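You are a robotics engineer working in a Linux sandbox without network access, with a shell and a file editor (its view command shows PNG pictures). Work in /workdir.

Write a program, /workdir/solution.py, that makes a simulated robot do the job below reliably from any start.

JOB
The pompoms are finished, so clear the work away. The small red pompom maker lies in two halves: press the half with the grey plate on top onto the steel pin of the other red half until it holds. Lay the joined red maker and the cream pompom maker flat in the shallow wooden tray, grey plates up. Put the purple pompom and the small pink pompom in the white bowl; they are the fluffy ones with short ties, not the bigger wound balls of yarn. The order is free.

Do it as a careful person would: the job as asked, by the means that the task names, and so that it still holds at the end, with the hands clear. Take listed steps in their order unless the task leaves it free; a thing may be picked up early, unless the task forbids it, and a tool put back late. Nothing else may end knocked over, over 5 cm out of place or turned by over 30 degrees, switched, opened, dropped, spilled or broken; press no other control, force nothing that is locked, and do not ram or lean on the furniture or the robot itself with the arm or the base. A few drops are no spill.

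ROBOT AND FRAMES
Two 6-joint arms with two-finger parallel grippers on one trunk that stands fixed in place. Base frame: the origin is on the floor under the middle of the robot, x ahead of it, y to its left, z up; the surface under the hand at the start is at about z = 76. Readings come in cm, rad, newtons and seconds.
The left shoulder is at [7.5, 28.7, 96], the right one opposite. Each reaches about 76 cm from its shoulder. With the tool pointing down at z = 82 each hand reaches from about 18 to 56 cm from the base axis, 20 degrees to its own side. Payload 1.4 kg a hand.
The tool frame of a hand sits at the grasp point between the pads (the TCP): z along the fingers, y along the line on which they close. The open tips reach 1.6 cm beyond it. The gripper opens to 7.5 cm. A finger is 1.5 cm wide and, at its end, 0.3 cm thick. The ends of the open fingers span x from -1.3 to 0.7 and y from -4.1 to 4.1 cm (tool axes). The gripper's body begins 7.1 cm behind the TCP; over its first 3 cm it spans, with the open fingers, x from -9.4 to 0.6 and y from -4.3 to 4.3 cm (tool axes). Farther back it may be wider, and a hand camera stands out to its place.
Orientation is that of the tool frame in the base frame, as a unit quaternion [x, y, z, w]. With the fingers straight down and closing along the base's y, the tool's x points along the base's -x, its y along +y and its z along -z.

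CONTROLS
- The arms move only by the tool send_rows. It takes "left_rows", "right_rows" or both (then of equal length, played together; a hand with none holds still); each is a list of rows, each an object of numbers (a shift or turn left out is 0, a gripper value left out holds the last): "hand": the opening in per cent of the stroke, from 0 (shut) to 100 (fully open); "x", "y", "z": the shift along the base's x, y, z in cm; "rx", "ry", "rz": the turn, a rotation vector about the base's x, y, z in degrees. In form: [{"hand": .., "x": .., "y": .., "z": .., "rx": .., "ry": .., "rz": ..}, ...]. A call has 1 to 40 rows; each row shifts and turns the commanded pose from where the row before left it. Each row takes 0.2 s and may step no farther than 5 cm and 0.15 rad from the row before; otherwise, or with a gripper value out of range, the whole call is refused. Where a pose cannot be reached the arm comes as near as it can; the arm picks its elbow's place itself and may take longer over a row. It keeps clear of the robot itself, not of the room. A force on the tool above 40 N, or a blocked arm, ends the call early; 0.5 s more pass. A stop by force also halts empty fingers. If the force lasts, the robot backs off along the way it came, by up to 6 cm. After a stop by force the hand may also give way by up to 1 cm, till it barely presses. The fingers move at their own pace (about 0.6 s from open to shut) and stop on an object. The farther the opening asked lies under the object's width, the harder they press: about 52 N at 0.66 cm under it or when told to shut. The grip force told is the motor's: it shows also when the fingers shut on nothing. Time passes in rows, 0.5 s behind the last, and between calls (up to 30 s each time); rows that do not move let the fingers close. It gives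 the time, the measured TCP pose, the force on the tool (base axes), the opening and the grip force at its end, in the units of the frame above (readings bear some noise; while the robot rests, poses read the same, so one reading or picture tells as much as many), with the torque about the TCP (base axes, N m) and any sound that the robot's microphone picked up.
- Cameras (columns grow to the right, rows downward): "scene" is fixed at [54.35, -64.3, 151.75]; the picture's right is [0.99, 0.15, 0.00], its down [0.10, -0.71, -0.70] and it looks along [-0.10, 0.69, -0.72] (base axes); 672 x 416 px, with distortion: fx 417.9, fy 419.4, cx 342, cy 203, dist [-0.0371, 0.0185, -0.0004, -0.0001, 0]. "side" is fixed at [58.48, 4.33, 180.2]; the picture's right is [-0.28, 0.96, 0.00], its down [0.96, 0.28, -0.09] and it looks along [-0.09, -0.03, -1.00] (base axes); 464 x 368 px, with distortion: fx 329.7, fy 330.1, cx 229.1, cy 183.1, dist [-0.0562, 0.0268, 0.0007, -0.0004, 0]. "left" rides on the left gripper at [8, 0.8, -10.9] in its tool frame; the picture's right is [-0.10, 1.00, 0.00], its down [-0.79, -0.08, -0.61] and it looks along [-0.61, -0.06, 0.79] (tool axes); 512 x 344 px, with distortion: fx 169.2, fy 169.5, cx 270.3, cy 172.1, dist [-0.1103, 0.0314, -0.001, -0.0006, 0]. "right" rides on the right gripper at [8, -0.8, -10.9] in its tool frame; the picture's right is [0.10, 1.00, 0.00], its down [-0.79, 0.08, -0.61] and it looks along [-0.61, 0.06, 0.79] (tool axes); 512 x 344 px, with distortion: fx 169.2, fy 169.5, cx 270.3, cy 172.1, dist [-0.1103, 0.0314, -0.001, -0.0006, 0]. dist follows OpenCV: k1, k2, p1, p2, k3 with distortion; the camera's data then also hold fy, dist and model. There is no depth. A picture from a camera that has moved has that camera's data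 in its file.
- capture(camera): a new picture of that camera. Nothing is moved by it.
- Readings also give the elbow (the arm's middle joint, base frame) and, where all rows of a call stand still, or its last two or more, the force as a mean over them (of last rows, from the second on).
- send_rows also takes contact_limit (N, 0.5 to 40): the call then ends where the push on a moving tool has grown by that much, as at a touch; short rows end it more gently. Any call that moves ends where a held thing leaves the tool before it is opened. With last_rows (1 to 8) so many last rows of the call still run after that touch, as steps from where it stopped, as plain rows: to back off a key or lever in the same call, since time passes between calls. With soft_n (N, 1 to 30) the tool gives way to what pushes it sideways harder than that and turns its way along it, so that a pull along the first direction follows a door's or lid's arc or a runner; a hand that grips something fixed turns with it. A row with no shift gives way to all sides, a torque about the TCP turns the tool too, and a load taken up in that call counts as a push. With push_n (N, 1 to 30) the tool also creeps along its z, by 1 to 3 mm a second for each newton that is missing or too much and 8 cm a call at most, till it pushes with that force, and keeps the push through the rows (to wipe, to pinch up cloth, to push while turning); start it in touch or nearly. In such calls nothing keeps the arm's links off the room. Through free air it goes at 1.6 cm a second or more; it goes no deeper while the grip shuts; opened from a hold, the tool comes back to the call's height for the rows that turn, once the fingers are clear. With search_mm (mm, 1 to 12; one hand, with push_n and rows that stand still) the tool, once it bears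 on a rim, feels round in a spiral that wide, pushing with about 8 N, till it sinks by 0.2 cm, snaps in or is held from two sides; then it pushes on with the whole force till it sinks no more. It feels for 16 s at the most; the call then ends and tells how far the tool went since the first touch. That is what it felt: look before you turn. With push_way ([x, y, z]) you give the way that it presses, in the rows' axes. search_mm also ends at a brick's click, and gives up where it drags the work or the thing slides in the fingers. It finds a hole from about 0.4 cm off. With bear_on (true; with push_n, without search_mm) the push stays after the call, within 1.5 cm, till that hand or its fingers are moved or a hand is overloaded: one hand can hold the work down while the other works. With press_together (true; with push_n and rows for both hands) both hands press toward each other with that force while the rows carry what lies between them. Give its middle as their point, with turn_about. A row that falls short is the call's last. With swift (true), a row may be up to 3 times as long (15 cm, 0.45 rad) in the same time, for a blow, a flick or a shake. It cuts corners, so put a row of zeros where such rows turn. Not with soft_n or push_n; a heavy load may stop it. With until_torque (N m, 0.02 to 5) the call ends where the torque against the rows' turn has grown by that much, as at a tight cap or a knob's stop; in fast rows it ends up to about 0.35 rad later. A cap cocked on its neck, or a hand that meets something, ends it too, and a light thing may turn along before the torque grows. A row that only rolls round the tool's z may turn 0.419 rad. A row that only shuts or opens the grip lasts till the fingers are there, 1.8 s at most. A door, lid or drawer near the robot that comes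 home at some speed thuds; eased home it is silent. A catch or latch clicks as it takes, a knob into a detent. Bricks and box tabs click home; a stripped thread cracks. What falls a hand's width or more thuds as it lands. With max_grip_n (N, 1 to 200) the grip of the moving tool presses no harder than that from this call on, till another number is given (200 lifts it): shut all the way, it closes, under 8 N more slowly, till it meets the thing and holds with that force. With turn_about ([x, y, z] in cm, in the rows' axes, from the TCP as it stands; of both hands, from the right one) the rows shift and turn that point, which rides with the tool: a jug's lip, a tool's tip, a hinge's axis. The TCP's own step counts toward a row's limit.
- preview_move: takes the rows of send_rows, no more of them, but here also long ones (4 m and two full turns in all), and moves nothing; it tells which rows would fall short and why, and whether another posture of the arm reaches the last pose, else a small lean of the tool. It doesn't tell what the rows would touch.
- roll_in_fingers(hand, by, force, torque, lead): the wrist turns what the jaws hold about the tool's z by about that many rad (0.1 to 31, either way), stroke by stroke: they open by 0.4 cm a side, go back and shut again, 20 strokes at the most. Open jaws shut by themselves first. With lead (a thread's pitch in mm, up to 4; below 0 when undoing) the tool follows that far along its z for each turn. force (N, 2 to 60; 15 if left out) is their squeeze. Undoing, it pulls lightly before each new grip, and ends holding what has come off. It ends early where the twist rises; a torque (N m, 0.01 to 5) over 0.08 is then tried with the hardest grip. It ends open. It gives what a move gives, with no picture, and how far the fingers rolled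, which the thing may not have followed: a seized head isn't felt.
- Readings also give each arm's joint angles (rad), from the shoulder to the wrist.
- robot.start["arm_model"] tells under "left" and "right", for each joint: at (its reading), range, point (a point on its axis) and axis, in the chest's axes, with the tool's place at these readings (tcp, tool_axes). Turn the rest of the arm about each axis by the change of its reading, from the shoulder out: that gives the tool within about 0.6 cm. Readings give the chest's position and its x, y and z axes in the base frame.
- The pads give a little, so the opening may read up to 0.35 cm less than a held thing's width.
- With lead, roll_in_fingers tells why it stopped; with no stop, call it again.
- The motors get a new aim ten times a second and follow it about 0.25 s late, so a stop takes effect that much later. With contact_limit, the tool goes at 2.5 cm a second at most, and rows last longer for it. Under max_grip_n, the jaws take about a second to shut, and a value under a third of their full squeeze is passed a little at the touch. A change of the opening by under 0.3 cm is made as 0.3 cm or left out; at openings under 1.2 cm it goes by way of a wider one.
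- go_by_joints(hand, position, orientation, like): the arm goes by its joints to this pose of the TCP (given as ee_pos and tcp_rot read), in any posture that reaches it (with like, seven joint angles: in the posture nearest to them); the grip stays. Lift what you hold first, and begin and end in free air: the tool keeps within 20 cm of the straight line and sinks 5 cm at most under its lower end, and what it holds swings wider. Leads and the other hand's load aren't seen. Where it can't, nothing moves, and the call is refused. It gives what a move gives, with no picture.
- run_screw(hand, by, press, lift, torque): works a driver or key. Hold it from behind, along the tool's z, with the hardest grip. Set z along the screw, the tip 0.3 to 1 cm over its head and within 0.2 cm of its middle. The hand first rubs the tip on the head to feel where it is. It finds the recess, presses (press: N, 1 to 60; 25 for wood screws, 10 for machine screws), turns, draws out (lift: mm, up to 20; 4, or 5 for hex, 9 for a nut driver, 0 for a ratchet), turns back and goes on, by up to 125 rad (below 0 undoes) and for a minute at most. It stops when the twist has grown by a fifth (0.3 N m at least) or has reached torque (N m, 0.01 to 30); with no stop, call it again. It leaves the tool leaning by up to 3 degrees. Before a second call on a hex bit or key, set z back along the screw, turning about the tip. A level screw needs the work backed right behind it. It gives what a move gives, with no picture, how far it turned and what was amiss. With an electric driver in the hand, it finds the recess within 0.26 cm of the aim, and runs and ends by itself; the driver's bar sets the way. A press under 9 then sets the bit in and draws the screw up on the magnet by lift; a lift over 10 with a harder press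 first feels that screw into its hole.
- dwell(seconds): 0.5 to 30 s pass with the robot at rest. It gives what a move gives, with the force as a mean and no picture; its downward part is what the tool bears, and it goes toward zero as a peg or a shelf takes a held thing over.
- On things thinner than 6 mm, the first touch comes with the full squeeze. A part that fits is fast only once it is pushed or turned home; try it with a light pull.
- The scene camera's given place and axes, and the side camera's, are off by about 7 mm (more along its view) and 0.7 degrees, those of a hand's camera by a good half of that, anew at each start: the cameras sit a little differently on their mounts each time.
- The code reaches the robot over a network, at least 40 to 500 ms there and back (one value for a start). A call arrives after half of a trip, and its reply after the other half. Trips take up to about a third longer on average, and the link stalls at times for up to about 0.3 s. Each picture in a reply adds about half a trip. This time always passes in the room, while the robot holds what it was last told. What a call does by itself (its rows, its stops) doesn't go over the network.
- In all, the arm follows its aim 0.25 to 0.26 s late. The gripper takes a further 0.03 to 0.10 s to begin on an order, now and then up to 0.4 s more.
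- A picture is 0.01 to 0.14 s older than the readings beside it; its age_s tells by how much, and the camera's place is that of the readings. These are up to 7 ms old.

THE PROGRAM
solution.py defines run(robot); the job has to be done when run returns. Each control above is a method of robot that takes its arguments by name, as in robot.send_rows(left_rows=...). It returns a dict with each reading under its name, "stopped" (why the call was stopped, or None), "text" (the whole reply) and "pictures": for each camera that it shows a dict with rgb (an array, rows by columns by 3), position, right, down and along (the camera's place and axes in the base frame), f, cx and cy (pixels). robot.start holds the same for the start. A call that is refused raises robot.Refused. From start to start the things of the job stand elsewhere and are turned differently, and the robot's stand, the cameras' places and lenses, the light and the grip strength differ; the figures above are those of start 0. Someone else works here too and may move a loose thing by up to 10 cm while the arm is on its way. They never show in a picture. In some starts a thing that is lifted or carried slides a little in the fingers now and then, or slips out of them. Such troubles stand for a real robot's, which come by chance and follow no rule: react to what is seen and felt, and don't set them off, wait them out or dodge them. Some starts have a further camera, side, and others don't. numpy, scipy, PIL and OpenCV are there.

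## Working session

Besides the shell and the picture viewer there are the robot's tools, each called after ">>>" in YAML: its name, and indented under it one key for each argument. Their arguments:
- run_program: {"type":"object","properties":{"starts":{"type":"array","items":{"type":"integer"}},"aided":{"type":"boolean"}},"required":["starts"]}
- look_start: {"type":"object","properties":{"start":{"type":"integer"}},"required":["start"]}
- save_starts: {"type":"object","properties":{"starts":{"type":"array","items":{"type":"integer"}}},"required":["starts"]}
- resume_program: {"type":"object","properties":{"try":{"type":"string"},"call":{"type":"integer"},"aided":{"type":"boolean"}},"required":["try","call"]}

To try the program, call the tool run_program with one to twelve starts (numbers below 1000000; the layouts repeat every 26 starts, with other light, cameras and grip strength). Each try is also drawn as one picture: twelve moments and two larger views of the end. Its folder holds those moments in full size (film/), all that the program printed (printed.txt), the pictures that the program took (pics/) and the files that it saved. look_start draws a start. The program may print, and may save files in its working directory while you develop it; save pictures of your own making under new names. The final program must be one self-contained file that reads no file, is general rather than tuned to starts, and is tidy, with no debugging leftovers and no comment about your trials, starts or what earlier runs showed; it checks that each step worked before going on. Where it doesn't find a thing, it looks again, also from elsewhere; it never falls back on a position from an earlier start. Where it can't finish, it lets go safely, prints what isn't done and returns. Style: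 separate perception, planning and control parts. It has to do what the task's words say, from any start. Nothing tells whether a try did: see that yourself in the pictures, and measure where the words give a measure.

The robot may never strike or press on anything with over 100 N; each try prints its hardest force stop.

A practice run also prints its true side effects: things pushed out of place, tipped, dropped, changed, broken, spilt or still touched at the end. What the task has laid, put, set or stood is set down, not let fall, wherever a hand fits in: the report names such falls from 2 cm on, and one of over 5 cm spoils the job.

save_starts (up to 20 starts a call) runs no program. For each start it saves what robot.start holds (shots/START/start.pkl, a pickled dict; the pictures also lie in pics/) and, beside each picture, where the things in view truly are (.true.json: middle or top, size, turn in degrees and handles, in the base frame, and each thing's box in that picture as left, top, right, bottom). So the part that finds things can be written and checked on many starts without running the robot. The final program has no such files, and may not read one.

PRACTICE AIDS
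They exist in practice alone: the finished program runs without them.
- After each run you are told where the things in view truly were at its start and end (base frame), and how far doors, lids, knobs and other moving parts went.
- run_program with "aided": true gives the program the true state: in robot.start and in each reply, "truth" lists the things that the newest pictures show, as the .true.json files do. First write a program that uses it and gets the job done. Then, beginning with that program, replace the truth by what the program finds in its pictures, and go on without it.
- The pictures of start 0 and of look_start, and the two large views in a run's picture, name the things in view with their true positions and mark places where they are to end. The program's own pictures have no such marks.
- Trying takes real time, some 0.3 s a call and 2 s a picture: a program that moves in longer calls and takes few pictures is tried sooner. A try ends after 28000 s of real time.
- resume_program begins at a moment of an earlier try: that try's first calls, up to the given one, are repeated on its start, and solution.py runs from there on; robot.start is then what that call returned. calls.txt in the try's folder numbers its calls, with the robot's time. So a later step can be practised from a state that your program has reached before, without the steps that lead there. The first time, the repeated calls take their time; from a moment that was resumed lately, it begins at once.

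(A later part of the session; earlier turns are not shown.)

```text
truly, at the end (base frame, cm): wooden tray top [39.4, 25.9, 76.3], turned -127.0 degrees; pompom middle [73.9, -28.4, 79.7]; bowl top [72.1, -28.6, 76.8], turned -34.0 degrees; pompom middle [69.3, -30.9, 79.8]; pompom maker half middle [43.1, 31.0, 78.9], turned -97.0 degrees; red first upper arch middle [42.3, 30.7, 78.6], turned to 0.0 degrees (shut 0.0, open 180.0); red second upper arch middle [43.8, 31.2, 78.6], turned to 0.0 degrees (shut 0.0, open 180.0); red second lower arch middle [42.4, 30.7, 77.5], turned to 0.0 degrees (shut 0.0, open 180.0); red first lower arch middle [43.7, 31.3, 77.5], turned to 0.0 degrees (shut 0.0, open 180.0); pompom maker half middle [36.3, 21.9, 78.9], turned -84.0 degrees; wooden tray middle [39.4, 25.9, 77.5], turned -127.0 degrees; cream first upper arch middle [35.2, 21.5, 78.5], turned to 0.0 degrees (shut 0.0, open 180.0); cream second upper arch middle [37.3, 22.4, 78.5], turned to 0.0 degrees (shut 0.0, open 180.0); cream first lower arch middle [35.2, 21.5, 77.6], turned to 0.0 degrees (shut 0.0, open 180.0); cream second lower arch middle [37.3, 22.4, 77.6], turned to 0.0 degrees (shut 0.0, open 180.0); comb middle [57.5, 58.0, 76.2], turned -82.0 degrees
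truly, parts that move: red first upper arch turns from 0 (shut) to 180 (open) degrees: 0 at the start, 0 to 0 on the way, 0 at the end; red second upper arch turns from 0 (shut) to 180 (open) degrees: 0 at the start, 0 to 0 on the way, 0 at the end; red second lower arch turns from 0 (shut) to 180 (open) degrees: 0 at the start, 0 to 0 on the way, 0 at the end; red first lower arch turns from 0 (shut) to 180 (open) degrees: 0 at the start, 0 to 0 on the way, 0 at the end; orange first upper arch turns from 0 (shut) to 180 (open) degrees: 0 at the start, 0 to 0 on the way, 0 at the end; orange first lower arch turns from 0 (shut) to 180 (open) degrees: 0 at the start, 0 to 0 on the way, 0 at the end; cream first upper arch turns from 0 (shut) to 180 (open) degrees: 0 at the start, 0 to 0 on the way, 0 at the end; orange second upper arch turns from 0 (shut) to 180 (open) degrees: -0 at the start, -0 to -0 on the way, -0 at the end
Done: both makers lie in the tray and both pompoms in the bowl.
calls 380 pictures 56 time 570.4 cpu 42

start 36: the program ran to its end; ended at 656 s after 459 calls; force stops 0; side effects: none; picture: runs/020_start36/film.png
truly, at the start (base frame, cm): pompom maker middle [53.1, -10.5, 76.8], turned 178.0 degrees; wooden tray top [34.1, 21.5, 76.3], turned 41.0 degrees; pompom middle [65.9, -5.2, 78.6]; bowl top [67.9, -23.7, 76.8], turned -26.0 degrees; pompom middle [53.3, 15.0, 78.0]; wooden tray middle [34.1, 21.5, 77.5], turned 41.0 degrees; pompom maker half middle [41.0, -17.0, 76.8], turned -90.0 degrees; cream first upper arch middle [55.9, 0.7, 78.1], turned to 0.0 degrees (shut 0.0, open 180.0); red first upper arch middle [40.3, -17.4, 76.5], turned to 0.0 degrees (shut 0.0, open 180.0); red second upper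 arch middle [41.7, -16.7, 76.5], turned to 0.0 degrees (shut 0.0, open 180.0); index card middle [52.5, -60.5, 76.1], turned -87.0 degrees; pompom maker half middle [57.0, 1.0, 78.5], turned -90.0 degrees; cream first lower arch middle [55.9, 0.7, 77.2], turned to 0.0 degrees (shut 0.0, open 180.0); cream second upper arch middle [58.1, 1.3, 78.1], turned to 0.0 degrees (shut 0.0, open 180.0); red first lower arch middle [52.8, -9.8, 77.1], turned to 0.0 degrees (shut 0.0, open 180.0); pompom tie middle [58.0, 12.3, 76.4]
truly, at the end (base frame, cm): wooden tray top [34.1, 21.5, 76.3], turned 41.0 degrees; pompom middle [69.5, -23.5, 79.7]; bowl top [67.9, -23.7, 76.8], turned -26.0 degrees; pompom middle [64.7, -25.5, 79.9]; pompom maker half middle [38.6, 25.9, 78.9], turned -110.0 degrees; red first upper arch middle [37.9, 25.8, 78.6], turned to 0.0 degrees (shut 0.0, open 180.0); red second upper arch middle [39.4, 26.0, 78.6], turned to 0.0 degrees (shut 0.0, open 180.0); red second lower arch middle [37.9, 25.7, 77.5], turned to 0.0 degrees (shut 0.0, open 180.0); red first lower arch middle [39.4, 26.0, 77.5], turned to 0.0 degrees (shut 0.0, open 180.0); cream second upper arch middle [30.2, 19.1, 78.5], turned to 0.0 degrees (shut 0.0, open 180.0); wooden tray middle [34.1, 21.5, 77.5], turned 41.0 degrees; pompom maker half middle [29.6, 18.1, 78.9], turned -49.0 degrees; cream second lower arch middle [30.2, 19.1, 77.6], turned to 0.0 degrees (shut 0.0, open 180.0); cream first upper arch middle [29.0, 17.1, 78.5], turned to 0.0 degrees (shut 0.0, open 180.0); cream first lower arch middle [29.0, 17.1, 77.6], turned to 0.0 degrees (shut 0.0, open 180.0); orange first upper arch middle [54.9, 45.4, 78.1], turned to 0.0 degrees (shut 0.0, open 180.0)
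truly, parts that move: cream first upper arch turns from 0 (shut) to 180 (open) degrees: 0 at the start, 0 to 0 on the way, 0 at the end; red first upper arch turns from 0 (shut) to 180 (open) degrees: 0 at the start, 0 to 0 on the way, 0 at the end; red second upper arch turns from 0 (shut) to 180 (open) degrees: 0 at the start, 0 to 0 on the way, 0 at the end; cream first lower arch turns from 0 (shut) to 180 (open) degrees: 0 at the start, 0 to 0 on the way, 0 at the end; cream second upper arch turns from 0 (shut) to 180 (open) degrees: 0 at the start, 0 to 0 on the way, 0 at the end; red first lower arch turns from 0 (shut) to 180 (open) degrees: 0 at the start, 0 to 0 on the way, 0 at the end; orange first upper arch turns from 0 (shut) to 180 (open) degrees: 0 at the start, 0 to 0 on the way, 0 at the end; orange first lower arch turns from 0 (shut) to 180 (open) degrees: 0 at the start, 0 to 0 on the way, 0 at the end
Looking again: the red half with the pin is not where it was seen.
Looking again: the red half with the pin is not where it was seen.
Looking again: the left arm has fallen short.
Done: both makers lie in the tray and both pompoms in the bowl.
calls 458 pictures 77 time 656.3 cpu 69

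start 37: the program ran to its end; ended at 1499 s after 646 calls; force stops 0; side effects: none; picture: runs/020_start37/film.png
truly, at the start (base frame, cm): pompom maker middle [38.3, -10.1, 76.8], turned 74.0 degrees; wooden tray top [41.1, 34.6, 76.3], turned 75.0 degrees; pompom middle [70.9, -5.2, 78.6]; bowl top [65.8, -23.9, 76.8], turned -84.0 degrees; pompom middle [58.3, 15.0, 78.0]; red second lower arch middle [37.6, -10.3, 77.1], turned to 0.0 degrees (shut 0.0, open 180.0); red first lower arch middle [39.0, -9.9, 77.1], turned to 0.0 degrees (shut 0.0, open 180.0); wooden tray middle [41.1, 34.6, 77.5], turned 75.0 degrees; red first upper arch middle [45.3, -17.3, 76.5], turned to 0.0 degrees (shut 0.0, open 180.0); pompom maker half middle [46.0, -17.0, 76.8], turned -90.0 degrees; red second upper arch middle [46.7, -16.7, 76.5], turned to 0.0 degrees (shut 0.0, open 180.0); index card middle [57.5, -60.5, 76.1], turned -87.0 degrees; cream first upper arch middle [60.9, 0.7, 78.1], turned to 0.0 degrees (shut 0.0, open 180.0); pompom maker half middle [62.0, 1.0, 78.5], turned -90.0 degrees; cream first lower arch middle [60.9, 0.7, 77.2], turned to 0.0 degrees (shut 0.0, open 180.0)
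truly, at the end (base frame, cm): pompom maker middle [33.7, -9.6, 76.8], turned 88.0 degrees; wooden tray top [41.1, 34.6, 76.3], turned 75.0 degrees; pompom middle [67.4, -23.7, 79.5]; bowl top [65.8, -23.9, 76.8], turned -85.0 degrees; pompom middle [62.2, -24.0, 79.9]; pompom maker half middle [44.6, 41.2, 78.9], turned -32.0 degrees; cream first upper arch middle [44.3, 40.1, 78.5], turned to 0.0 degrees (shut 0.0, open 180.0); cream second upper arch middle [44.9, 42.3, 78.5], turned to 0.0 degrees (shut 0.0, open 180.0); cream first lower arch middle [44.3, 40.1, 77.6], turned to 0.0 degrees (shut 0.0, open 180.0); wooden tray middle [41.1, 34.6, 77.5], turned 75.0 degrees; orange first upper arch middle [59.9, 45.4, 78.1], turned to 0.0 degrees (shut 0.0, open 180.0); red second lower arch middle [33.0, -9.9, 77.1], turned to 0.0 degrees (shut 0.0, open 180.0); orange first lower arch middle [59.9, 45.4, 77.2], turned to 0.0 degrees (shut 0.0, open 180.0); index card middle [57.5, -60.5, 76.1], turned -87.0 degrees; pompom maker half middle [61.5, 45.5, 78.5], turned -98.0 degrees; red first lower arch middle [34.4, -9.3, 77.1], turned to 0.0 degrees (shut 0.0, open 180.0)
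truly, parts that move: red second lower arch turns from 0 (shut) to 180 (open) degrees: 0 at the start, 0 to 0 on the way, 0 at the end; red first lower arch turns from 0 (shut) to 180 (open) degrees: 0 at the start, 0 to 1.3 on the way, 0 at the end; red first upper arch turns from 0 (shut) to 180 (open) degrees: 0 at the start, 0 to 0 on the way, 0 at the end; red second upper arch turns from 0 (shut) to 180 (open) degrees: 0 at the start, 0 to 17.3 on the way, 17.2 at the end; cream first upper arch turns from 0 (shut) to 180 (open) degrees: 0 at the start, 0 to 0 on the way, 0 at the end; cream first lower arch turns from 0 (shut) to 180 (open) degrees: 0 at the start, 0 to 0 on the way, 0 at the end; orange first upper arch turns from 0 (shut) to 180 (open) degrees: 0 at the start, 0 to 0 on the way, 0 at the end; orange first lower arch turns from 0 (shut) to 180 (open) degrees: 0 at the start, 0 to 0 on the way, 0 at the end
Looking again: the halves have not snapped together.
Looking again: the red maker is not to be seen.
Looking again: the red maker is not to be seen.
Looking again: the red maker is not to be seen.
Looking again: the red maker is not to be seen.
Looking again: the red maker is not to be seen.
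Looking again: the red maker is not to be seen.
Looking again: the red maker is not to be seen.
Looking again: the red maker is not to be seen.
Not done: the red maker is not in the wooden tray.
calls 646 pictures 135 time 1498.9 cpu 98
```

```bash
cd /workdir; head -32 runs/020_start37/trace.txt | cut -c1-220; awk '$1>=28 && $1<=100' runs/020_start37/moves.txt | cut -c1-150 | grep -E "thread|press|rise|open|relax" | tail -48
```

```text
#3 p1 SURVEY tray:[41.4 33.7]e1.0 bowl:[ 67.9 -24.1]e2.1 half:[ 46.5 -16.8]e0.5 pin:[ 38.8 -10. ]e0.5 cream:[62.6  1.1] purple:[71.4 -5. ]e0.5 pink:[59.  15.1]e0.7 {'scene': [0.0, 0.0], 'side': [0.0, 0.0]}
ERRAND half ('half', 'direct')
   #5 p2 see half 0.86 s1.0 [ 46.33 -17.04  76.19] d [-0.2 -0.2  0.2] tilt [-2.1  2.4] err [ 0.3 -0. ]
   #5 p2 nb  bowl [ 65.87 -25.11  75.64] d [-2.1 -1.1 -0.4] err [ 0.1 -1.2]
   #5 grasp right lean 0 az -94
   #11 p3 see half 0.88 s1.0 [ 46.41 -17.08  76.11] d [ 0.1 -0.  -0.1] tilt [-1.6 -0. ] err [ 0.4 -0.1]
   #20 shut w 4.5 F 57.4
   #22 p4 hold half [-0.18  0.01  1.83] d [0.02 0.16 0.11] turn [ 0.4 -0.8  0.1]
   #24 p5 see pin 0.92 s0.8 [37.57 -9.13 76.25] d [-1.7  0.5  0.3] tilt [-1.3  0.2] err [-0.7  1. ]
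   #24 place [37.57 -9.13 77.95] cost 0.5 lean 1
   #35 p6 beneath 0.86 rel [-0.47  0.34  2.63] tilt [ 3.9 -0.2] toolz 80.81 true [-0.3  0.2  3. ]
   #38 p7 beneath 0.93 rel [0.07 0.3  2.83] tilt [0.5 0.7] toolz 81.03 true [0.2 0.2 3.3]
   #40 p8 beneath 0.86 rel [ 0.   -0.02  2.77] tilt [0.3 0.8] toolz 81.02 true [ 0.2 -0.1  3.3]
   #52 lowered, borne True off [0.13 0.09 1.89] lag 1.9
   #53 lowered, borne False off [-0.35 -0.29 -0.17] lag -0.8
   #54 p9 beneath 0.86 rel [-0.3  -0.23  2.79] tilt [-0.4 -1.9] toolz 80.99 true [ 0.  -0.4  3.2]
   #59 p10 beneath 0.84 rel [-0.26 -0.05  2.82] tilt [0.6 1. ] toolz 81.10 true [ 0.  -0.2  3.3]
   #62 p11 beneath 0.88 rel [0.01 0.15 2.85] tilt [ 0.6 -0.2] toolz 81.16 true [0.3 0.  3.4]
   #64 p12 beneath 0.88 rel [-0.01  0.06  2.86] tilt [ 0.5 -0.4] toolz 81.17 true [ 0.3 -0.1  3.4]
   #76 lowered, borne True off [0.08 0.08 1.82] lag 1.7
   #77 lowered, borne False off [-0.68 -0.47 -0.3 ] lag -0.8
   #78 p13 beneath 0.69 rel [-0.74 -0.57  2.61] tilt [1.9 2.2] toolz 80.91 true [-0.4 -0.7  3.1]
   #81 p14 beneath 0.89 rel [ 0.13 -0.12  3.03] tilt [-0.   0.9] toolz 81.36 true [ 0.5 -0.2  3.7]
   #86 p15 beneath 0.89 rel [-0.12  0.08  2.88] tilt [ 0.8 -2.4] toolz 81.28 true [ 0.3 -0.1  3.5]
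   #92 p16 beneath 0.84 rel [-0.04  0.16  2.86] tilt [ 1.1 -2. ] toolz 81.27 true [ 0.4 -0.1  3.5]
   #96 p17 beneath 0.82 rel [-0.07  0.15  3.2 ] tilt [-0.  -0.6] toolz 81.56 true [ 0.4 -0.2  3.8]
   #118 lowered, borne True off [ 0.13 -0.06  0.85] lag 1.8
   #118 threaded True [-0.02 -0.16  0.85]
   #134 pressed snap=False z 79.2
   #138 SETBACK the halves have not snapped together
#143 p19 SURVEY tray:[41.4 33.7]e1.0 bowl:[ 66.9 -24.6]e1.3 red:[ 39.2 -10.5]e1.1 cream:[62.6  1.1] purple:[71.4 -5. ]e0.5 pink:[59.  15.1]e0.7 {'scene': [-1.0, -0.5], 'side': [0.0, 0.0]}
   #145 p20 see red 0.74 s1.0 [ 39.14 -10.19  76.02] d [-0.   0.3  0. ] tilt [-2.4 -1.7] 
44 r lower<thread pos [38.05 -9.74 80.27] lag [-0.14 -0.11  0.39] [ 0.3 -0.1 -0.3] F [-4.3, -2.1, 0.9] w 4.5 57.5 t 66.5
45 r lower<thread pos [38.09 -9.71 80.25] lag [-0.1  -0.09  0.57] [ 0.3 -0.  -0.3] F [-4.4, -2.4, 1.6] w 4.5 57.9 t 67.5
46 r lower<thread pos [38.15 -9.65 80.23] lag [-0.03 -0.03  0.75] [ 0.3  0.  -0.2] F [-5.1, -4.3, 3.2] w 4.5 57.8 t 68.5
47 r lower<thread pos [38.19 -9.68 80.23] lag [ 0.06 -0.03  0.95] [ 0.3  0.  -0.4] F [-2.8, -1.6, 4.4] w 4.5 57.7 t 69.5
48 r lower<thread pos [38.19 -9.61 80.22] lag [0.12 0.05 1.14] [ 0.4 -0.1 -0.4] F [7.0, 3.7, 4.9] w 4.5 58.1 t 70.7
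49 r lower<thread pos [38.2  -9.65 80.2 ] lag [0.13 0.01 1.32] [ 0.3 -0.2 -0.4] F [2.8, 2.3, 6.0] w 4.5 57.5 t 71.8
50 r lower<thread pos [38.19 -9.62 80.16] lag [0.12 0.04 1.48] [ 0.3 -0.2 -0.4] F [2.3, 0.2, 6.5] w 4.5 57.8 t 72.8
51 r lower<thread pos [38.2  -9.64 80.16] lag [0.13 0.02 1.68] [ 0.3 -0.3 -0.4] F [1.5, 1.5, 7.3] w 4.5 58.2 t 73.8
52 r lower<thread pos [38.19 -9.62 80.15] lag [0.12 0.04 1.87] [ 0.3 -0.3 -0.4] F [2.7, 2.1, 8.2] w 4.5 57.8 t 74.8
53 r rise<thread pos [ 37.71 -10.    80.99] lag [-0.36 -0.34 -0.76] [-0.7  0.9 -0.5] F [-0.1, -1.8, -2.0] w 4.5 57.8 t 76.2
55 r approach<thread pos [38.32 -9.58 81.48] lag [ 0.03 -0.04 -0.27] [-1.   0.3 -0.3] F [1.7, 1.3, -1.8] w 4.5 57.9 t 77.7
56 r approach<thread pos [37.8  -9.91 81.05] lag [-0.2  -0.13 -0.38] [-0.8  0.4 -0.3] F [6.0, 5.2, -2.8] w 4.5 58.4 t 78.7
57 r approach<thread pos [37.85 -9.99 81.03] lag [-0.29 -0.25 -0.4 ] [-0.8  0.5 -0.3] F [-1.2, -0.7, -2.0] w 4.5 58.1 t 79.7
58 r approach<thread pos [37.96 -9.9  81.1 ] lag [-0.29 -0.27 -0.33] [-0.7  0.5 -0.3] F [-2.3, -0.8, -1.5] w 4.5 58.0 t 80.7
60 r approach<thread pos [38.57 -9.47 81.9 ] lag [0.08 0.09 0.47] [ 0.5 -0.7  0.1] F [-0.2, -0.4, 0.0] w 4.5 58.0 t 82.2
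61 r approach<thread pos [38.28 -9.77 81.16] lag [0.07 0.09 0.34] [ 0.7 -0.5 -0.1] F [-1.0, 0.3, 0.1] w 4.5 58.4 t 83.3
63 r approach<thread pos [38.23 -9.9  81.17] lag [0.01 0.08 0.35] [ 0.6 -0.5  0. ] F [-6.4, -2.7, 1.1] w 4.5 57.5 t 84.8
65 r lower<thread pos [38.12 -9.97 80.99] lag [-0.12  0.05  0.37] [ 0.1 -0.4 -0. ] F [-5.1, -2.2, 0.2] w 4.5 57.9 t 86.3
66 r lower<thread pos [ 38.32 -10.02  80.85] lag [ 0.01 -0.    0.43] [ 0.3 -0.4 -0.1] F [-2.3, -0.8, 0.8] w 4.5 57.5 t 87.3
67 r lower<thread pos [ 38.28 -10.01  80.69] lag [ 0.   -0.01  0.47] [-0.1 -0.4 -0. ] F [-0.6, 0.1, 1.6] w 4.5 58.4 t 88.3
68 r lower<thread pos [38.39 -9.9  80.6 ] lag [0.12 0.08 0.58] [ 0.2 -0.6 -0.1] F [-0.7, 0.0, 2.0] w 4.5 58.1 t 89.4
69 r lower<thread pos [38.39 -9.86 80.54] lag [0.18 0.16 0.72] [ 0.2 -0.8 -0. ] F [0.1, 0.6, 2.3] w 4.5 58.2 t 90.4
70 r lower<thread pos [38.31 -9.98 80.25] lag [0.16 0.1  0.63] [ 0.1 -0.6 -0.2] F [0.9, 1.4, 0.8] w 4.5 58.4 t 91.6
71 r lower<thread pos [38.34 -9.95 80.22] lag [0.22 0.13 0.8 ] [ 0.1 -0.6 -0.3] F [0.5, 1.6, 2.7] w 4.5 58.4 t 92.6
72 r lower<thread pos [38.32 -9.91 80.2 ] lag [0.24 0.18 0.98] [ 0.1 -0.7 -0.3] F [0.5, 1.8, 3.9] w 4.5 58.0 t 93.6
73 r lower<thread pos [38.35 -9.93 80.19] lag [0.29 0.2  1.17] [ 0.1 -0.8 -0.4] F [2.1, 1.2, 5.2] w 4.5 58.0 t 94.6
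74 r lower<thread pos [38.36 -9.94 80.16] lag [0.3  0.19 1.34] [ 0.1 -0.8 -0.4] F [1.1, 1.5, 5.5] w 4.5 57.9 t 95.6
75 r lower<thread pos [38.36 -9.94 80.15] lag [0.3  0.19 1.53] [ 0.1 -0.8 -0.4] F [1.9, 1.5, 6.4] w 4.5 58.1 t 96.6
76 r lower<thread pos [38.34 -9.9  80.13] lag [0.28 0.23 1.71] [ 0.1 -0.8 -0.4] F [0.4, 0.3, 6.4] w 4.5 57.6 t 97.6
77 r rise<thread pos [ 37.58 -10.45  80.91] lag [-0.48 -0.32 -0.82] [-1.   1.1 -0.6] F [2.4, 1.4, -2.4] w 4.5 58.2 t 99.1
79 r approach<thread pos [38.72 -9.58 82.16] lag [0.03 0.04 0.43] [ 0.6 -0.7 -0.5] F [-3.5, -0.7, 0.8] w 4.5 58.5 t 100.6
80 r approach<thread pos [38.37 -9.82 81.36] lag [0.01 0.03 0.44] [ 0.7 -0.4 -0.4] F [-6.4, -6.0, -0.1] w 4.5 57.8 t 101.6
82 r approach<thread pos [38.36 -9.77 81.37] lag [ 0.11 -0.06  0.45] [ 0.5 -0.6 -0.1] F [-5.4, -4.3, -0.1] w 4.5 58.0 t 103.1
83 r approach<thread pos [38.33 -9.7  81.38] lag [ 0.17 -0.09  0.46] [ 0.5 -0.5  0. ] F [-4.8, -4.2, 0.6] w 4.5 57.9 t 104.2
84 r approach<thread pos [38.34 -9.69 81.39] lag [ 0.26 -0.12  0.47] [ 0.5 -0.5  0.2] F [-2.8, -2.0, 0.9] w 4.5 58.0 t 105.2
85 r approach<thread pos [38.2  -9.63 81.28] lag [ 0.2  -0.09  0.36] [ 0.3 -0.5 -0.2] F [4.2, 2.0, 0.1] w 4.5 58.2 t 106.2
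87 r approach<thread pos [38.14 -9.51 81.08] lag [0.01 0.17 0.16] [-0.2 -0.4 -0.2] F [3.6, 3.7, 1.3] w 4.5 58.3 t 107.7
88 r approach<thread pos [38.25 -9.9  80.82] lag [-0.05  0.02 -0.1 ] [-0.5  0.  -0.2] F [0.3, 0.4, 0.6] w 4.5 58.4 t 108.8
89 r approach<thread pos [38.27 -9.87 80.8 ] lag [-0.11 -0.04 -0.52] [-0.8  0.1 -0.1] F [4.7, 3.1, -1.6] w 4.5 58.2 t 109.8
90 r approach<thread pos [38.19 -9.99 80.94] lag [-0.26 -0.23 -0.8 ] [-0.8  0.7 -0. ] F [-0.2, 0.1, -1.9] w 4.5 58.1 t 110.8
91 r approach<thread pos [38.37 -9.83 81.27] lag [-0.21 -0.24 -0.76] [-0.8  1.  -0.1] F [-2.3, -1.1, -2.3] w 4.5 58.0 t 111.8
93 r approach<thread pos [38.49 -9.92 81.57] lag [-0.15 -0.14 -0.46] [-0.9  0.5 -0.2] F [-3.7, -1.5, -1.6] w 4.5 57.5 t 113.4
94 r approach<thread pos [38.5  -9.93 81.61] lag [-0.09 -0.04 -0.42] [-0.9  0.1 -0.2] F [4.7, 3.8, -0.6] w 4.5 58.3 t 114.4
95 r approach<thread pos [ 38.47 -10.01  81.56] lag [-0.06 -0.02 -0.22] [-0.6  0.1 -0.2] F [-3.4, -1.3, 0.9] w 4.5 57.8 t 115.4
97 r approach<thread pos [ 38.6  -10.1   81.52] lag [ 0.01  0.03 -0.  ] [-0.6  0.1 -0.1] F [2.5, 1.9, 0.1] w 4.5 58.0 t 117.0
98 r approach<thread pos [ 38.51 -10.2   81.43] lag [-0.03 -0.01 -0.09] [-0.8  0.3 -0.2] F [3.6, 3.5, -0.5] w 4.5 57.9 t 118.0
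99 r lower<thread pos [ 38.48 -10.21  81.25] lag [-0.07 -0.03 -0.03] [-0.8  0.3 -0.1] F [0.2, 1.6, -0.1] w 4.5 58.2 t 119.0
100 r lower<thread pos [ 38.62 -10.12  81.09] lag [0.04 0.04 0.02] [-0.5 -0.1 -0.1] F [6.4, 4.6, -0.8] w 4.5 57.9 t 120.0
```

```bash
cd /workdir && grep -B4 -m2 "SETBACK" runs/020_start28/trace.txt | cut -c1-200; echo; grep -B6 -A2 "SETBACK" runs/020_start33/trace.txt | cut -c1-200; echo;  grep -B5 -A1 "SETBACK" runs/020_start36/trace.txt | cut -c1-200; cd dev; python3 t29.py '020*' | cut -c1-150
```

```text
   #210 p27 inbowl purple [ 0.6 -0.9  1.5] err [ 0.  -0.1]
   #210 CHECK ['purple'] True
#213 p29 SURVEY tray:[33.5  7.4] bowl:[ 57.6 -28. ]e0.2 pink:[48.3 10. ]e0.0 {'scene': [-0.5, -0.6], 'side': [0.6, 0.9]}
ERRAND pink None
   #213 SETBACK the pink pompom is out of reach
#217 p31 SURVEY tray:[33.5  7.4] bowl:[ 57.6 -28. ]e0.2 pink:[48.3 10. ]e0.1 {'scene': [-0.5, -0.6], 'side': [0.6, 0.9]}
ERRAND pink None
   #217 SETBACK the pink pompom is out of reach

   #161 p24 see red 0.63 s1.0 [32.44 -1.04 75.8 ] d [ 0. -0.  0.] tilt [0.8 0.7] 
   #179 shut w 4.5 F 59.3
   #181 p25 hold red [-0.75 -0.03  2.11] d [-0.17 -0.05  0.05] turn [-0.   0.2  0.4]
   #183 p26 see tray 0.86 s0.6 [33.98 25.02 76.17] d [-0.1 -0.9  0.2] tilt [0.9 1. ] err [ 0.1 -0.7]
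   #183 place [29.98 29.49 76.57] cost 0.1 lean 0
   #200 TEXT ['stopped in row 1 (left hand): the force on the tool passed its limit at 40 N (the readings are from after the stop); the commanded pose is now the measured one']
   #200 SETBACK the left arm was stopped: stopped in row 1 (left hand): the force on the tool passed its limit at 40 N (the readings are from after the stop); the commanded pose is now the measured on
   #204 place [30. -6. 76.] cost 0.9 lean 0
   #219 lowered, borne True off [ 0.11 -0.24  1.17] lag 2.1

ERRAND half ('pin', 'relay')
   #6 p2 see pin 0.77 s1.0 [ 53.2  -11.28  75.59] d [ 0.7 -1.5 -0.4] tilt [ 0.6 -3.6] err [ 0.1 -0.8]
   #6 grasp right lean 20 az -2
   #11 p3 see pin NONE
   #13 p4 see pin NONE
   #13 SETBACK the red half with the pin is not where it was seen
#18 p6 SURVEY tray:[32.1 18.7]e3.5 bowl:[ 68.1 -24.4]e0.7 half:[ 41.3 -17.7]e0.8 pin:[ 53.3 -11.2]e0.7 cream:[57.3  0.2] purple:[66.  -5.9]e0.7 pink:[53.7 14.1]e1.0 {'scene': [0.0, 0.0], 'side': [0.8,
ERRAND half ('pin', 'relay')
   #21 p7 see pin 0.76 s1.0 [ 53.08 -10.62  75.8 ] d [-0.2  0.6 -0.2] tilt [ 2.1 -0.4] err [-0.  -0.1]
   #21 grasp right lean 20 az 18
   #26 p8 see pin NONE
   #28 p9 see pin NONE
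   #28 SETBACK the red half with the pin is not where it was seen
#33 p11 SURVEY tray:[32.2 18.9]e3.2 bowl:[ 68.  -24.3]e0.6 half:[ 41.2 -17.6]e0.7 pin:[ 53.2 -11.1]e0.7 cream:[57.2  0.3] purple:[65.9 -5.9]e0.7 pink:[53.6 14.2]e0.9 {'scene': [0.0, 0.0], 'side': [0.7
--
   #256 p44 see tray 0.61 s0.6 [34.55 21.29 75.54] d [ 2.3  2.4 -0.5] tilt [-2.1  2.3] err [ 0.4 -0.2]
   #258 p45 see tray 0.83 s0.6 [34.49 21.58 75.44] d [-0.1  0.3 -0.1] tilt [ 0.5 -0.1] err [0.4 0.1]
   #258 place [29.82 17.81 75.84] cost 1.1 lean 34
   #260 TEXT ["left hand out of reach, approached as far as the arm can: row 1 (row 1: the arm would meet the robot's body; short by 0.7 cm and 0.0 rad)"]
   GO REFUSED it found no way there; nothing moved
   #260 SETBACK the left arm has fallen short
   #263 TEXT ["left hand out of reach, approached as far as the arm can: row 15 (row 15: the arm would meet the robot's body; short by 1.4 cm and 0.0 rad)"]
   #264 GO [29.48, -2.34, 81.52] [29.5, -2.27, 81.53] None
   #264 SETBACK the left arm has fallen short
   #265 TEXT ["left hand out of reach, approached as far as the arm can: row 1 (row 1: the arm would meet the robot's body; short by 0.5 cm and 0.0 rad)"]
   #266 GO [29.5, -2.27, 81.52] [29.52, -2.25, 81.52] None
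   #266 SETBACK the left arm has fallen short
#273 p48 SURVEY tray:[32.3 18.9]e3.2 bowl:[ 68.  -24.3]e0.6 cream:[31.2 -2.5] purple:[65.9 -5.9]e0.7 pink:[53.6 14.2]e0.9 {'scene': [0.0, 0.0], 'side': [0.8, -1.3]}
020_start26 r d38 lean 0 snap Fz 20 steps 7 drift [ 0.05  0.   -0.27] thr -0.08 -0.02  1.35 true [-0.1  0.   3. ]
020_start27 r d38 lean 1 snap Fz 16 steps 4 drift [ 0.05  0.03 -0.24] thr 0.04 0.08 1.28 true [-0.1 -0.1  3.3]
020_start28 r d30 lean 0 snap Fz 17 steps 2 drift [ 0.02  0.02 -0.16] thr 0.   0.2  1.38 true [0.  0.  3.1]
020_start29 r d40 lean 0 snap Fz 17 steps 5 drift [ 0.    0.12 -0.33] thr -0.11  0.13  1.11 true [0.  0.  3.6]
020_start30 r d36 lean 2 snap Fz 21 steps 6 drift [ 0.07  0.08 -0.31] thr  0.01 -0.04  1.33 true [0.1 0.  3.3]
020_start31 r d38 lean 1 snap Fz 17 steps 5 drift [-0.04  0.1  -0.31] thr -0.07  0.13  1.47 true [0.  0.  3.4]
020_start32 r d41 lean 1 snap Fz 13 steps 3 drift [ 0.    0.01 -0.24] thr 0.08 0.31 1.29 true [ 0.  -0.1  3.3]
020_start33 r d37 lean 1 snap Fz 20 steps 6 drift [ 0.    0.05 -0.35] thr -0.1  -0.04  1.46 true [ 0.  -0.1  3.2]
020_start34 r d37 lean 1 snap Fz 19 steps 5 drift [ 0.13  0.06 -0.17] thr 0.08 0.03 1.25 true [0.  0.1 3.4]
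020_start35 r d38 lean 0 snap Fz 14 steps 4 drift [ 0.03  0.06 -0.24] thr -0.16  0.04  1.49 true [0.1 0.  3.5]
020_start36 r d38 lean 0 snap Fz 12 steps 4 drift [-0.05  0.04 -0.38] thr 0.01 0.06 1.52 true [ 0.1 -0.2  3.2]
020_start37 r d36 lean 1 NO   Fz 35 steps 15 drift [-0.21 -0.09 -1.13] thr -0.02 -0.16  0.85 true [ 0.4 -0.2  3.8]
020_start37 r d36 lean 1 NO   Fz 35 steps 73 drift [ 1.09  0.18 -2.63] thr -0.02 -0.16  0.85 true [ 0.4 -0.2  3.8]
```

```bash
cd /workdir; ls; wc -l src/*.py; ls runs | tail -15
```

```text
dev
pics
runs
shots
solution.py
src
start0
truth.py
v
   93 src/a_geometry.py
  213 src/b_shapes.py
  657 src/c_perception.py
  442 src/d_planning.py
  196 src/e_control.py
  347 src/f_job.py
 1948 total
018_start25
019_start21
019_start24
020_start26
020_start27
020_start28
020_start29
020_start30
020_start31
020_start32
020_start33
020_start34
020_start35
020_start36
020_start37
```

```bash
cd /workdir; cat src/f_job.py
```

```text
# ========================================================================================================= the job

MAKER_GRIP, POMPOM_GRIP, PRESS = 60.0, 8.0, 34.0
MOST_ATTEMPTS = 9


def is_near(pose, other):
    return length(pose.pos - other.pos) < 3.0 and length(rotation_vector(pose.rot @ other.rot.T)) < 0.3


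class Job:
    def __init__(self, robot):
        self.robot = robot
        self.arms = {side: Arm(robot, side) for side in SIDES}
        self.reaches = {side: arm.reach for side, arm in self.arms.items()}
        self.cameras = [name for name in ("scene", "side") if name in robot.start["pictures"]]
        self.scene = Scene([reach.base for reach in self.reaches.values()])
        self.world = self.scene.world
        self.attempts = Counter()
        self.grasp, self.shunned = None, []

    def use(self, side):
        """The arm of this side, with the other one out of its way."""
        for other in SIDES:
            if other != side:
                self.arms[other].park(self.world)
        return self.arms.get(side)

    # ---- looking

    def survey(self, needed):
        """Look over the table with the arms out of the way; seek with the hands what is needed and does not show."""
        self.use(None)
        missing = self.scene.survey({name: self.robot.capture(camera=name)["pictures"][name] for name in self.cameras})
        for kind in needed:
            if kind in missing:
                self.seek(kind)

    def visit(self, place):
        side, tool = plan_look(self.reaches, self.world, place)
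        arm = self.use(side)
        arm.travel(tool, self.world)
        return arm

    def seek(self, kind):
        """Look for a thing in its home, where it last was, and then all over the table."""
        if kind in HOMES and self.check(kind):
            return
        for place in ([self.world[kind].pos] if kind in self.world else []) + LOOKOUTS:
            if self.scene.discover(self.visit(place).look(), kind):
                return
        if kind is not PIN_HALF:
            raise Setback(f"the {kind.name} is not to be seen")
        self.scene.merge_halves(self.world[PLATE_HALF], joined=False)
        raise Setback("the pin half can only lie under the other one")

    def watch(self, arm):
        """A picture from the hand, in which any load is checked, and the parts of it that the load hides."""
        view, kind = arm.look(), arm.load
        if not kind:
            return view, ()
        if not arm.grips(kind):
            raise Setback(f"the {kind.name} is not in the hand")
        if kind.form == "maker":
            arm.hold = find_hold(view, kind, arm.hold)
        return view, cover(view, kind, arm.load_pose)

    def sight(self, arm, kind):
        """Find the thing from close by, level the hand by it, and correct the places of its neighbours."""
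        view, hidden = self.watch(arm)
        sighting = self.scene.sight(view, kind, hidden)
        if sighting is None:
            return None
        self.scene.correct(kind, sighting.pose)
        if kind.form != "pompom":
            view.level(sighting.turn)
            arm.level(sighting.turn)
        self.scene.sight_neighbours(view, (kind, arm.load), hidden)
        return view

    def inspect(self, arm, kind):
        """The view in which the hand has found the thing; if need be, from a step back."""
        view, spot = self.sight(arm, kind), arm.pose
        if view is None:
            arm.travel(spot.shifted(3.0 * UP - 7.0 * arm.forward), self.world)
            view = self.sight(arm, kind)
            if view is None:
                self.scene.doubt(kind)
                raise Setback(f"the {kind.name} is not where it was seen")
            arm.travel(spot, self.world)
        return view

    def check(self, *kinds):
        """Look down into the home of these things, and tell whether they all lie there as they should."""
        home = HOMES[kinds[0]]
        view = self.inspect(self.visit(self.world[home].pos), home)
        for kind in kinds:
            self.scene.take_stock(view, kind)
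        if any(kind not in self.scene.things for kind in kinds):
            raise Setback("the red halves have come apart")
        return all(kind in self.scene.stowed for kind in kinds)

    # ---- taking and putting

    def hover_over(self, errand):
        """Bring a hand over the thing, planning anew after each close look till it is where the plan wants it."""
        kind, arm = errand.kind, None
        for _ in range(5):
            transfer = errand.plan(self.reaches, self.world, self.shunned, arm and arm.pose.shifted(-HOVER * UP))
            if transfer.side is None:
                break
            self.grasp = self.world[kind] @ transfer.hold
            hover = self.grasp.shifted(HOVER * UP)
            if arm is self.arms[transfer.side] and is_near(arm.pose, hover):
                return arm, transfer.hold
            arm = self.use(transfer.side)
            arm.open()
            arm.travel(hover, self.world)
            self.inspect(arm, kind)
        raise Setback(f"there is no good way to take the {kind.name}")

    def close_in(self, errand):
        """Bring an open hand close over the thing, and give the arm and the pose to which it has to sink."""
        kind = errand.kind
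        arm, hold = self.hover_over(errand)
        for _ in range(3):
            expected = self.world[kind]
            arm.approach((expected @ hold).shifted((2 * kind.grip_height + 0.5) * UP), leeway=0.5)
            self.inspect(arm, kind)
            if apart(self.world[kind], expected) > 1.8 or abs(wrap(self.world[kind].yaw - expected.yaw)) > 0.3:
                raise Setback(f"the {kind.name} has moved")
            if apart(self.world[kind], expected) < 0.3:
                break
        grasp = self.world[kind] @ hold
        arm.approach(grasp.shifted((arm.pose.pos[2] - grasp.pos[2]) * UP), tolerance=0.2)
        return arm, grasp

    def take(self, errand):
        kind = errand.kind
        arm, grasp = self.close_in(errand)
        if arm.lower(grasp):
            arm.relax()
        arm.shut(MAKER_GRIP if kind.form == "maker" else POMPOM_GRIP)
        if not arm.grips(kind):
            raise Setback(f"the fingers have missed the {kind.name}")
        arm.load, arm.hold = kind, self.world[kind].inverse() @ arm.pose
        arm.rise(2.3)
        self.watch(arm)
        return arm

    def carry(self, arm, errand):
        """Bring the load over its berth, planning anew after each close look, and give the placement."""
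        for visit in range(5):
            berths = errand.berths(self.world)
            placement = plan_placement(arm.reach, self.world, arm.load, arm.hold, berths, arm.pose if visit else None)
            if placement.tool is None:
                break
            top = self.world[berths.host](berths.host.height * UP)[2] if berths.host else TABLE_Z
            hover = placement.tool.shifted((top + 1.8 - placement.berth.pos[2]) * UP)
            if berths.host is PIN_HALF:
                hover = hover.shifted(3.5 * np.cross(hover.rot[:, 1], UP))
            if visit and is_near(arm.pose, hover):
                return placement
            arm.travel(hover, self.world)
            if berths.host:
                self.inspect(arm, berths.host)
            else:
                self.watch(arm)
        raise Setback(f"there is no good way to put the {arm.load.name} down")

    def let_go(self, arm):
        kind, pose = arm.load, arm.load_pose
        self.scene.place(kind, Pose.flat(*(pose(kind.middle) - kind.middle), pose.yaw))
        arm.relax()
        arm.open(loose_opening(kind))
        arm.rise(HOVER)
        arm.open()

    def put(self, arm, errand):
        """Set the load down in its berth. A maker is lowered till it is borne, and not left on anything higher."""
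        for _ in range(3):
            berth = self.carry(arm, errand)
            tool, hold = berth.tool, arm.hold
            above = tool.shifted((arm.pose.pos[2] - tool.pos[2]) * UP)
            arm.approach(above, tolerance=0.35)
            arm.lower(tool.shifted(1.5 * UP), step=0.8)
            if errand.kind.form == "maker":
                self.watch(arm)
                tool = tool @ hold.inverse() @ arm.hold
            arm.lower(tool.shifted(-1.5 * (errand.kind.form == "maker") * UP))
            if errand.taker or arm.pose.pos[2] < tool.pos[2] + (1.2 if errand.kind.form == "maker" else 2.5):
                return self.let_go(arm)
            arm.rise(above.pos[2] - arm.pose.pos[2])
        raise Setback(f"something is in the way of the {errand.kind.name}")

    # ---- joining

    def measure_join(self, arm):
        """How far the held half is off the pin of the half beneath it, by which the hand is levelled as well."""
        view, _ = self.watch(arm)
        match = find_beneath(view, self.world[PIN_HALF], arm.load_pose)
        if match.score < 0.45:
            raise Setback("the pin half does not show under the hand")
        turn = uprighting(match.pose.normal)
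        self.world[PIN_HALF] = match.pose.turned(turn, view.tool.pos)
        arm.level(turn)
        return apart(self.world[PIN_HALF], arm.load_pose)

    def over_pin(self, arm, height):
        """The tool pose that has the held half in line with the pin half, so high above it."""
        pin = self.world[PIN_HALF]
        yaw = np.pi * round(wrap(arm.load_pose.yaw - pin.yaw) / np.pi)
        return pin @ Pose.flat(0, 0, height, yaw) @ arm.hold

    def thread(self, arm):
        """Lower the held half on to the pin till that has gone in. Where it stays on the pin's tip, aim anew."""
        arm.approach(self.over_pin(arm, PIN_TOP + 1.5), tolerance=0.2, leeway=0.5)
        for _ in range(4):
            arm.lower(self.over_pin(arm, PIN_TOP + 0.3))
            for _ in range(5):
                if self.measure_join(arm) < 0.12:
                    break
                arm.approach(self.over_pin(arm, PIN_TOP + 0.3), tolerance=0.08, leeway=0.3)
            arm.lower(self.over_pin(arm, 0.0), step=0.2)
            if arm.load_pose.pos[2] - self.world[PIN_HALF].pos[2] < JOINED_LIFT - 0.1:
                return
            arm.rise(1.0)
        raise Setback("the pin does not go in")

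    def join(self, arm, errand):
        """Press the held half on to the pin, and lift both if they snap together. Else leave them, to be pressed."""
        self.carry(arm, errand)
        arm.heard_snap = False
        self.thread(arm)
        arm.press_down(PRESS)
        pin = self.world[PIN_HALF]
        arm.load, arm.hold = RED_MAKER, Pose.flat(0, 0, JOINED_LIFT) @ arm.hold
        self.scene.merge_halves(pin, joined=arm.heard_snap)
        if not self.scene.joined:
            self.let_go(arm)
            raise Setback("the halves have not snapped together")
        arm.rise(2.5)
        arm.approach(arm.pose.shifted(3.5 * arm.forward), tolerance=0.5, leeway=0.6)
        if is_left_behind(self.watch(arm)[0], pin, arm.load_pose):
            arm.load, arm.hold = PLATE_HALF, Pose.flat(0, 0, -JOINED_LIFT) @ arm.hold
            self.scene.part_halves(arm.load_pose)
            self.scene.place(PIN_HALF, pin)
            raise Setback("the halves do not hold together")

    def press_home(self):
        """Press on the upper half's plate with the shut fingertips. If twice nothing snaps, it was home already."""
        arm, touch = self.close_in(Press())
        arm.shut(MAKER_GRIP)
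        arm.heard_snap = False
        if not arm.lower(touch.shifted(-1.2 * UP)):
            raise Setback("the fingertips have missed the plate")
        arm.press_down(PRESS)
        self.attempts[Press] += 1
        self.scene.joined = arm.heard_snap or self.attempts[Press] > 1
        arm.rise(HOVER)
        arm.open()

    # ---- the whole

    def advance(self, kind):
        """Take one thing a step on: to its goal, or to where that can be reached from."""
        self.survey([TRAY, PLATE_HALF, PIN_HALF] if kind is PLATE_HALF else [HOMES[kind], kind])
        if kind is RED_MAKER and not self.scene.joined:
            return self.press_home()
        if kind in self.scene.stowed or self.scene.seems_home(kind) and self.check(kind):
            return
        errand = choose_errand(self.reaches, self.world, kind, self.scene.bareness, self.shunned)
        if errand is None:
            self.scene.doubt(kind)
            raise Setback(f"the {kind.name} is out of reach")
        arm = self.take(errand)
        if errand.kind is PLATE_HALF and not errand.taker:
            self.join(arm, errand)
            errand = choose_onward(self.reaches, arm.side, self.world, RED_MAKER, arm.hold, self.scene.bareness)
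        self.put(arm, errand)
        if not errand.taker and not self.check(errand.kind):
            raise Setback(f"the {errand.kind.name} does not lie in the {HOMES[errand.kind].name}")

    def recover(self, arm):
        """Set down what the hand still holds, and lift it clear."""
        with suppress(Setback):
            if arm.load:
                self.watch(arm)
                self.put(arm, Errand(arm.load, arm.reach, self.scene.bareness))
        with suppress(Setback):
            if arm.load and arm.opening > EMPTY_OPENING:
                arm.lower(arm.pose.shifted((TABLE_Z - 1.0 - arm.load_pose.pos[2]) * UP), step=0.6)
            if arm.load:
                self.let_go(arm)
        with suppress(Setback):
            arm.relax()
            if arm.pose.pos[2] < TABLE_Z + HOVER:
                arm.open(min(FULL_OPENING, arm.opening + 2.0))
                arm.rise(HOVER)
            arm.open()

    def attempt(self, step, *arguments):
        """Run a step. After a setback, free the hands and shun the grasp that led to it."""
        self.grasp = None
        try:
            step(*arguments)
        except Setback as setback:
            print(f"Looking again: {setback}.")
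            self.shunned += [self.grasp] if self.grasp else []
            for arm in self.arms.values():
                self.recover(arm)

    def review(self):
        """Look whether all that was put away still lies there."""
        self.survey([])
        for home in (TRAY, BOWL):
            if self.scene.contents(home):
                self.check(*self.scene.contents(home))

    def open_tasks(self):
        return [kind for kind in self.scene.loose if kind is not PIN_HALF and self.attempts[kind] < MOST_ATTEMPTS]

    def work(self):
        while self.open_tasks():
            kind = self.open_tasks()[0]
            self.attempts[kind] += 1
            self.attempt(self.advance, kind)
            if not self.open_tasks():
                self.attempt(self.review)
        self.attempt(self.use, None)

    def report(self):
        for kind in self.scene.loose:
            if kind is PLATE_HALF:
                print("Not done: the red halves are not joined and not in the tray.")
            elif kind in HOMES:
                print(f"Not done: the {kind.name} is not in the {HOMES[kind].name}.")
        if not self.scene.loose:
            print("Done: both makers lie in the tray and both pompoms in the bowl.")


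def run(robot):
    job = Job(robot)
    job.work()
    job.report()
```

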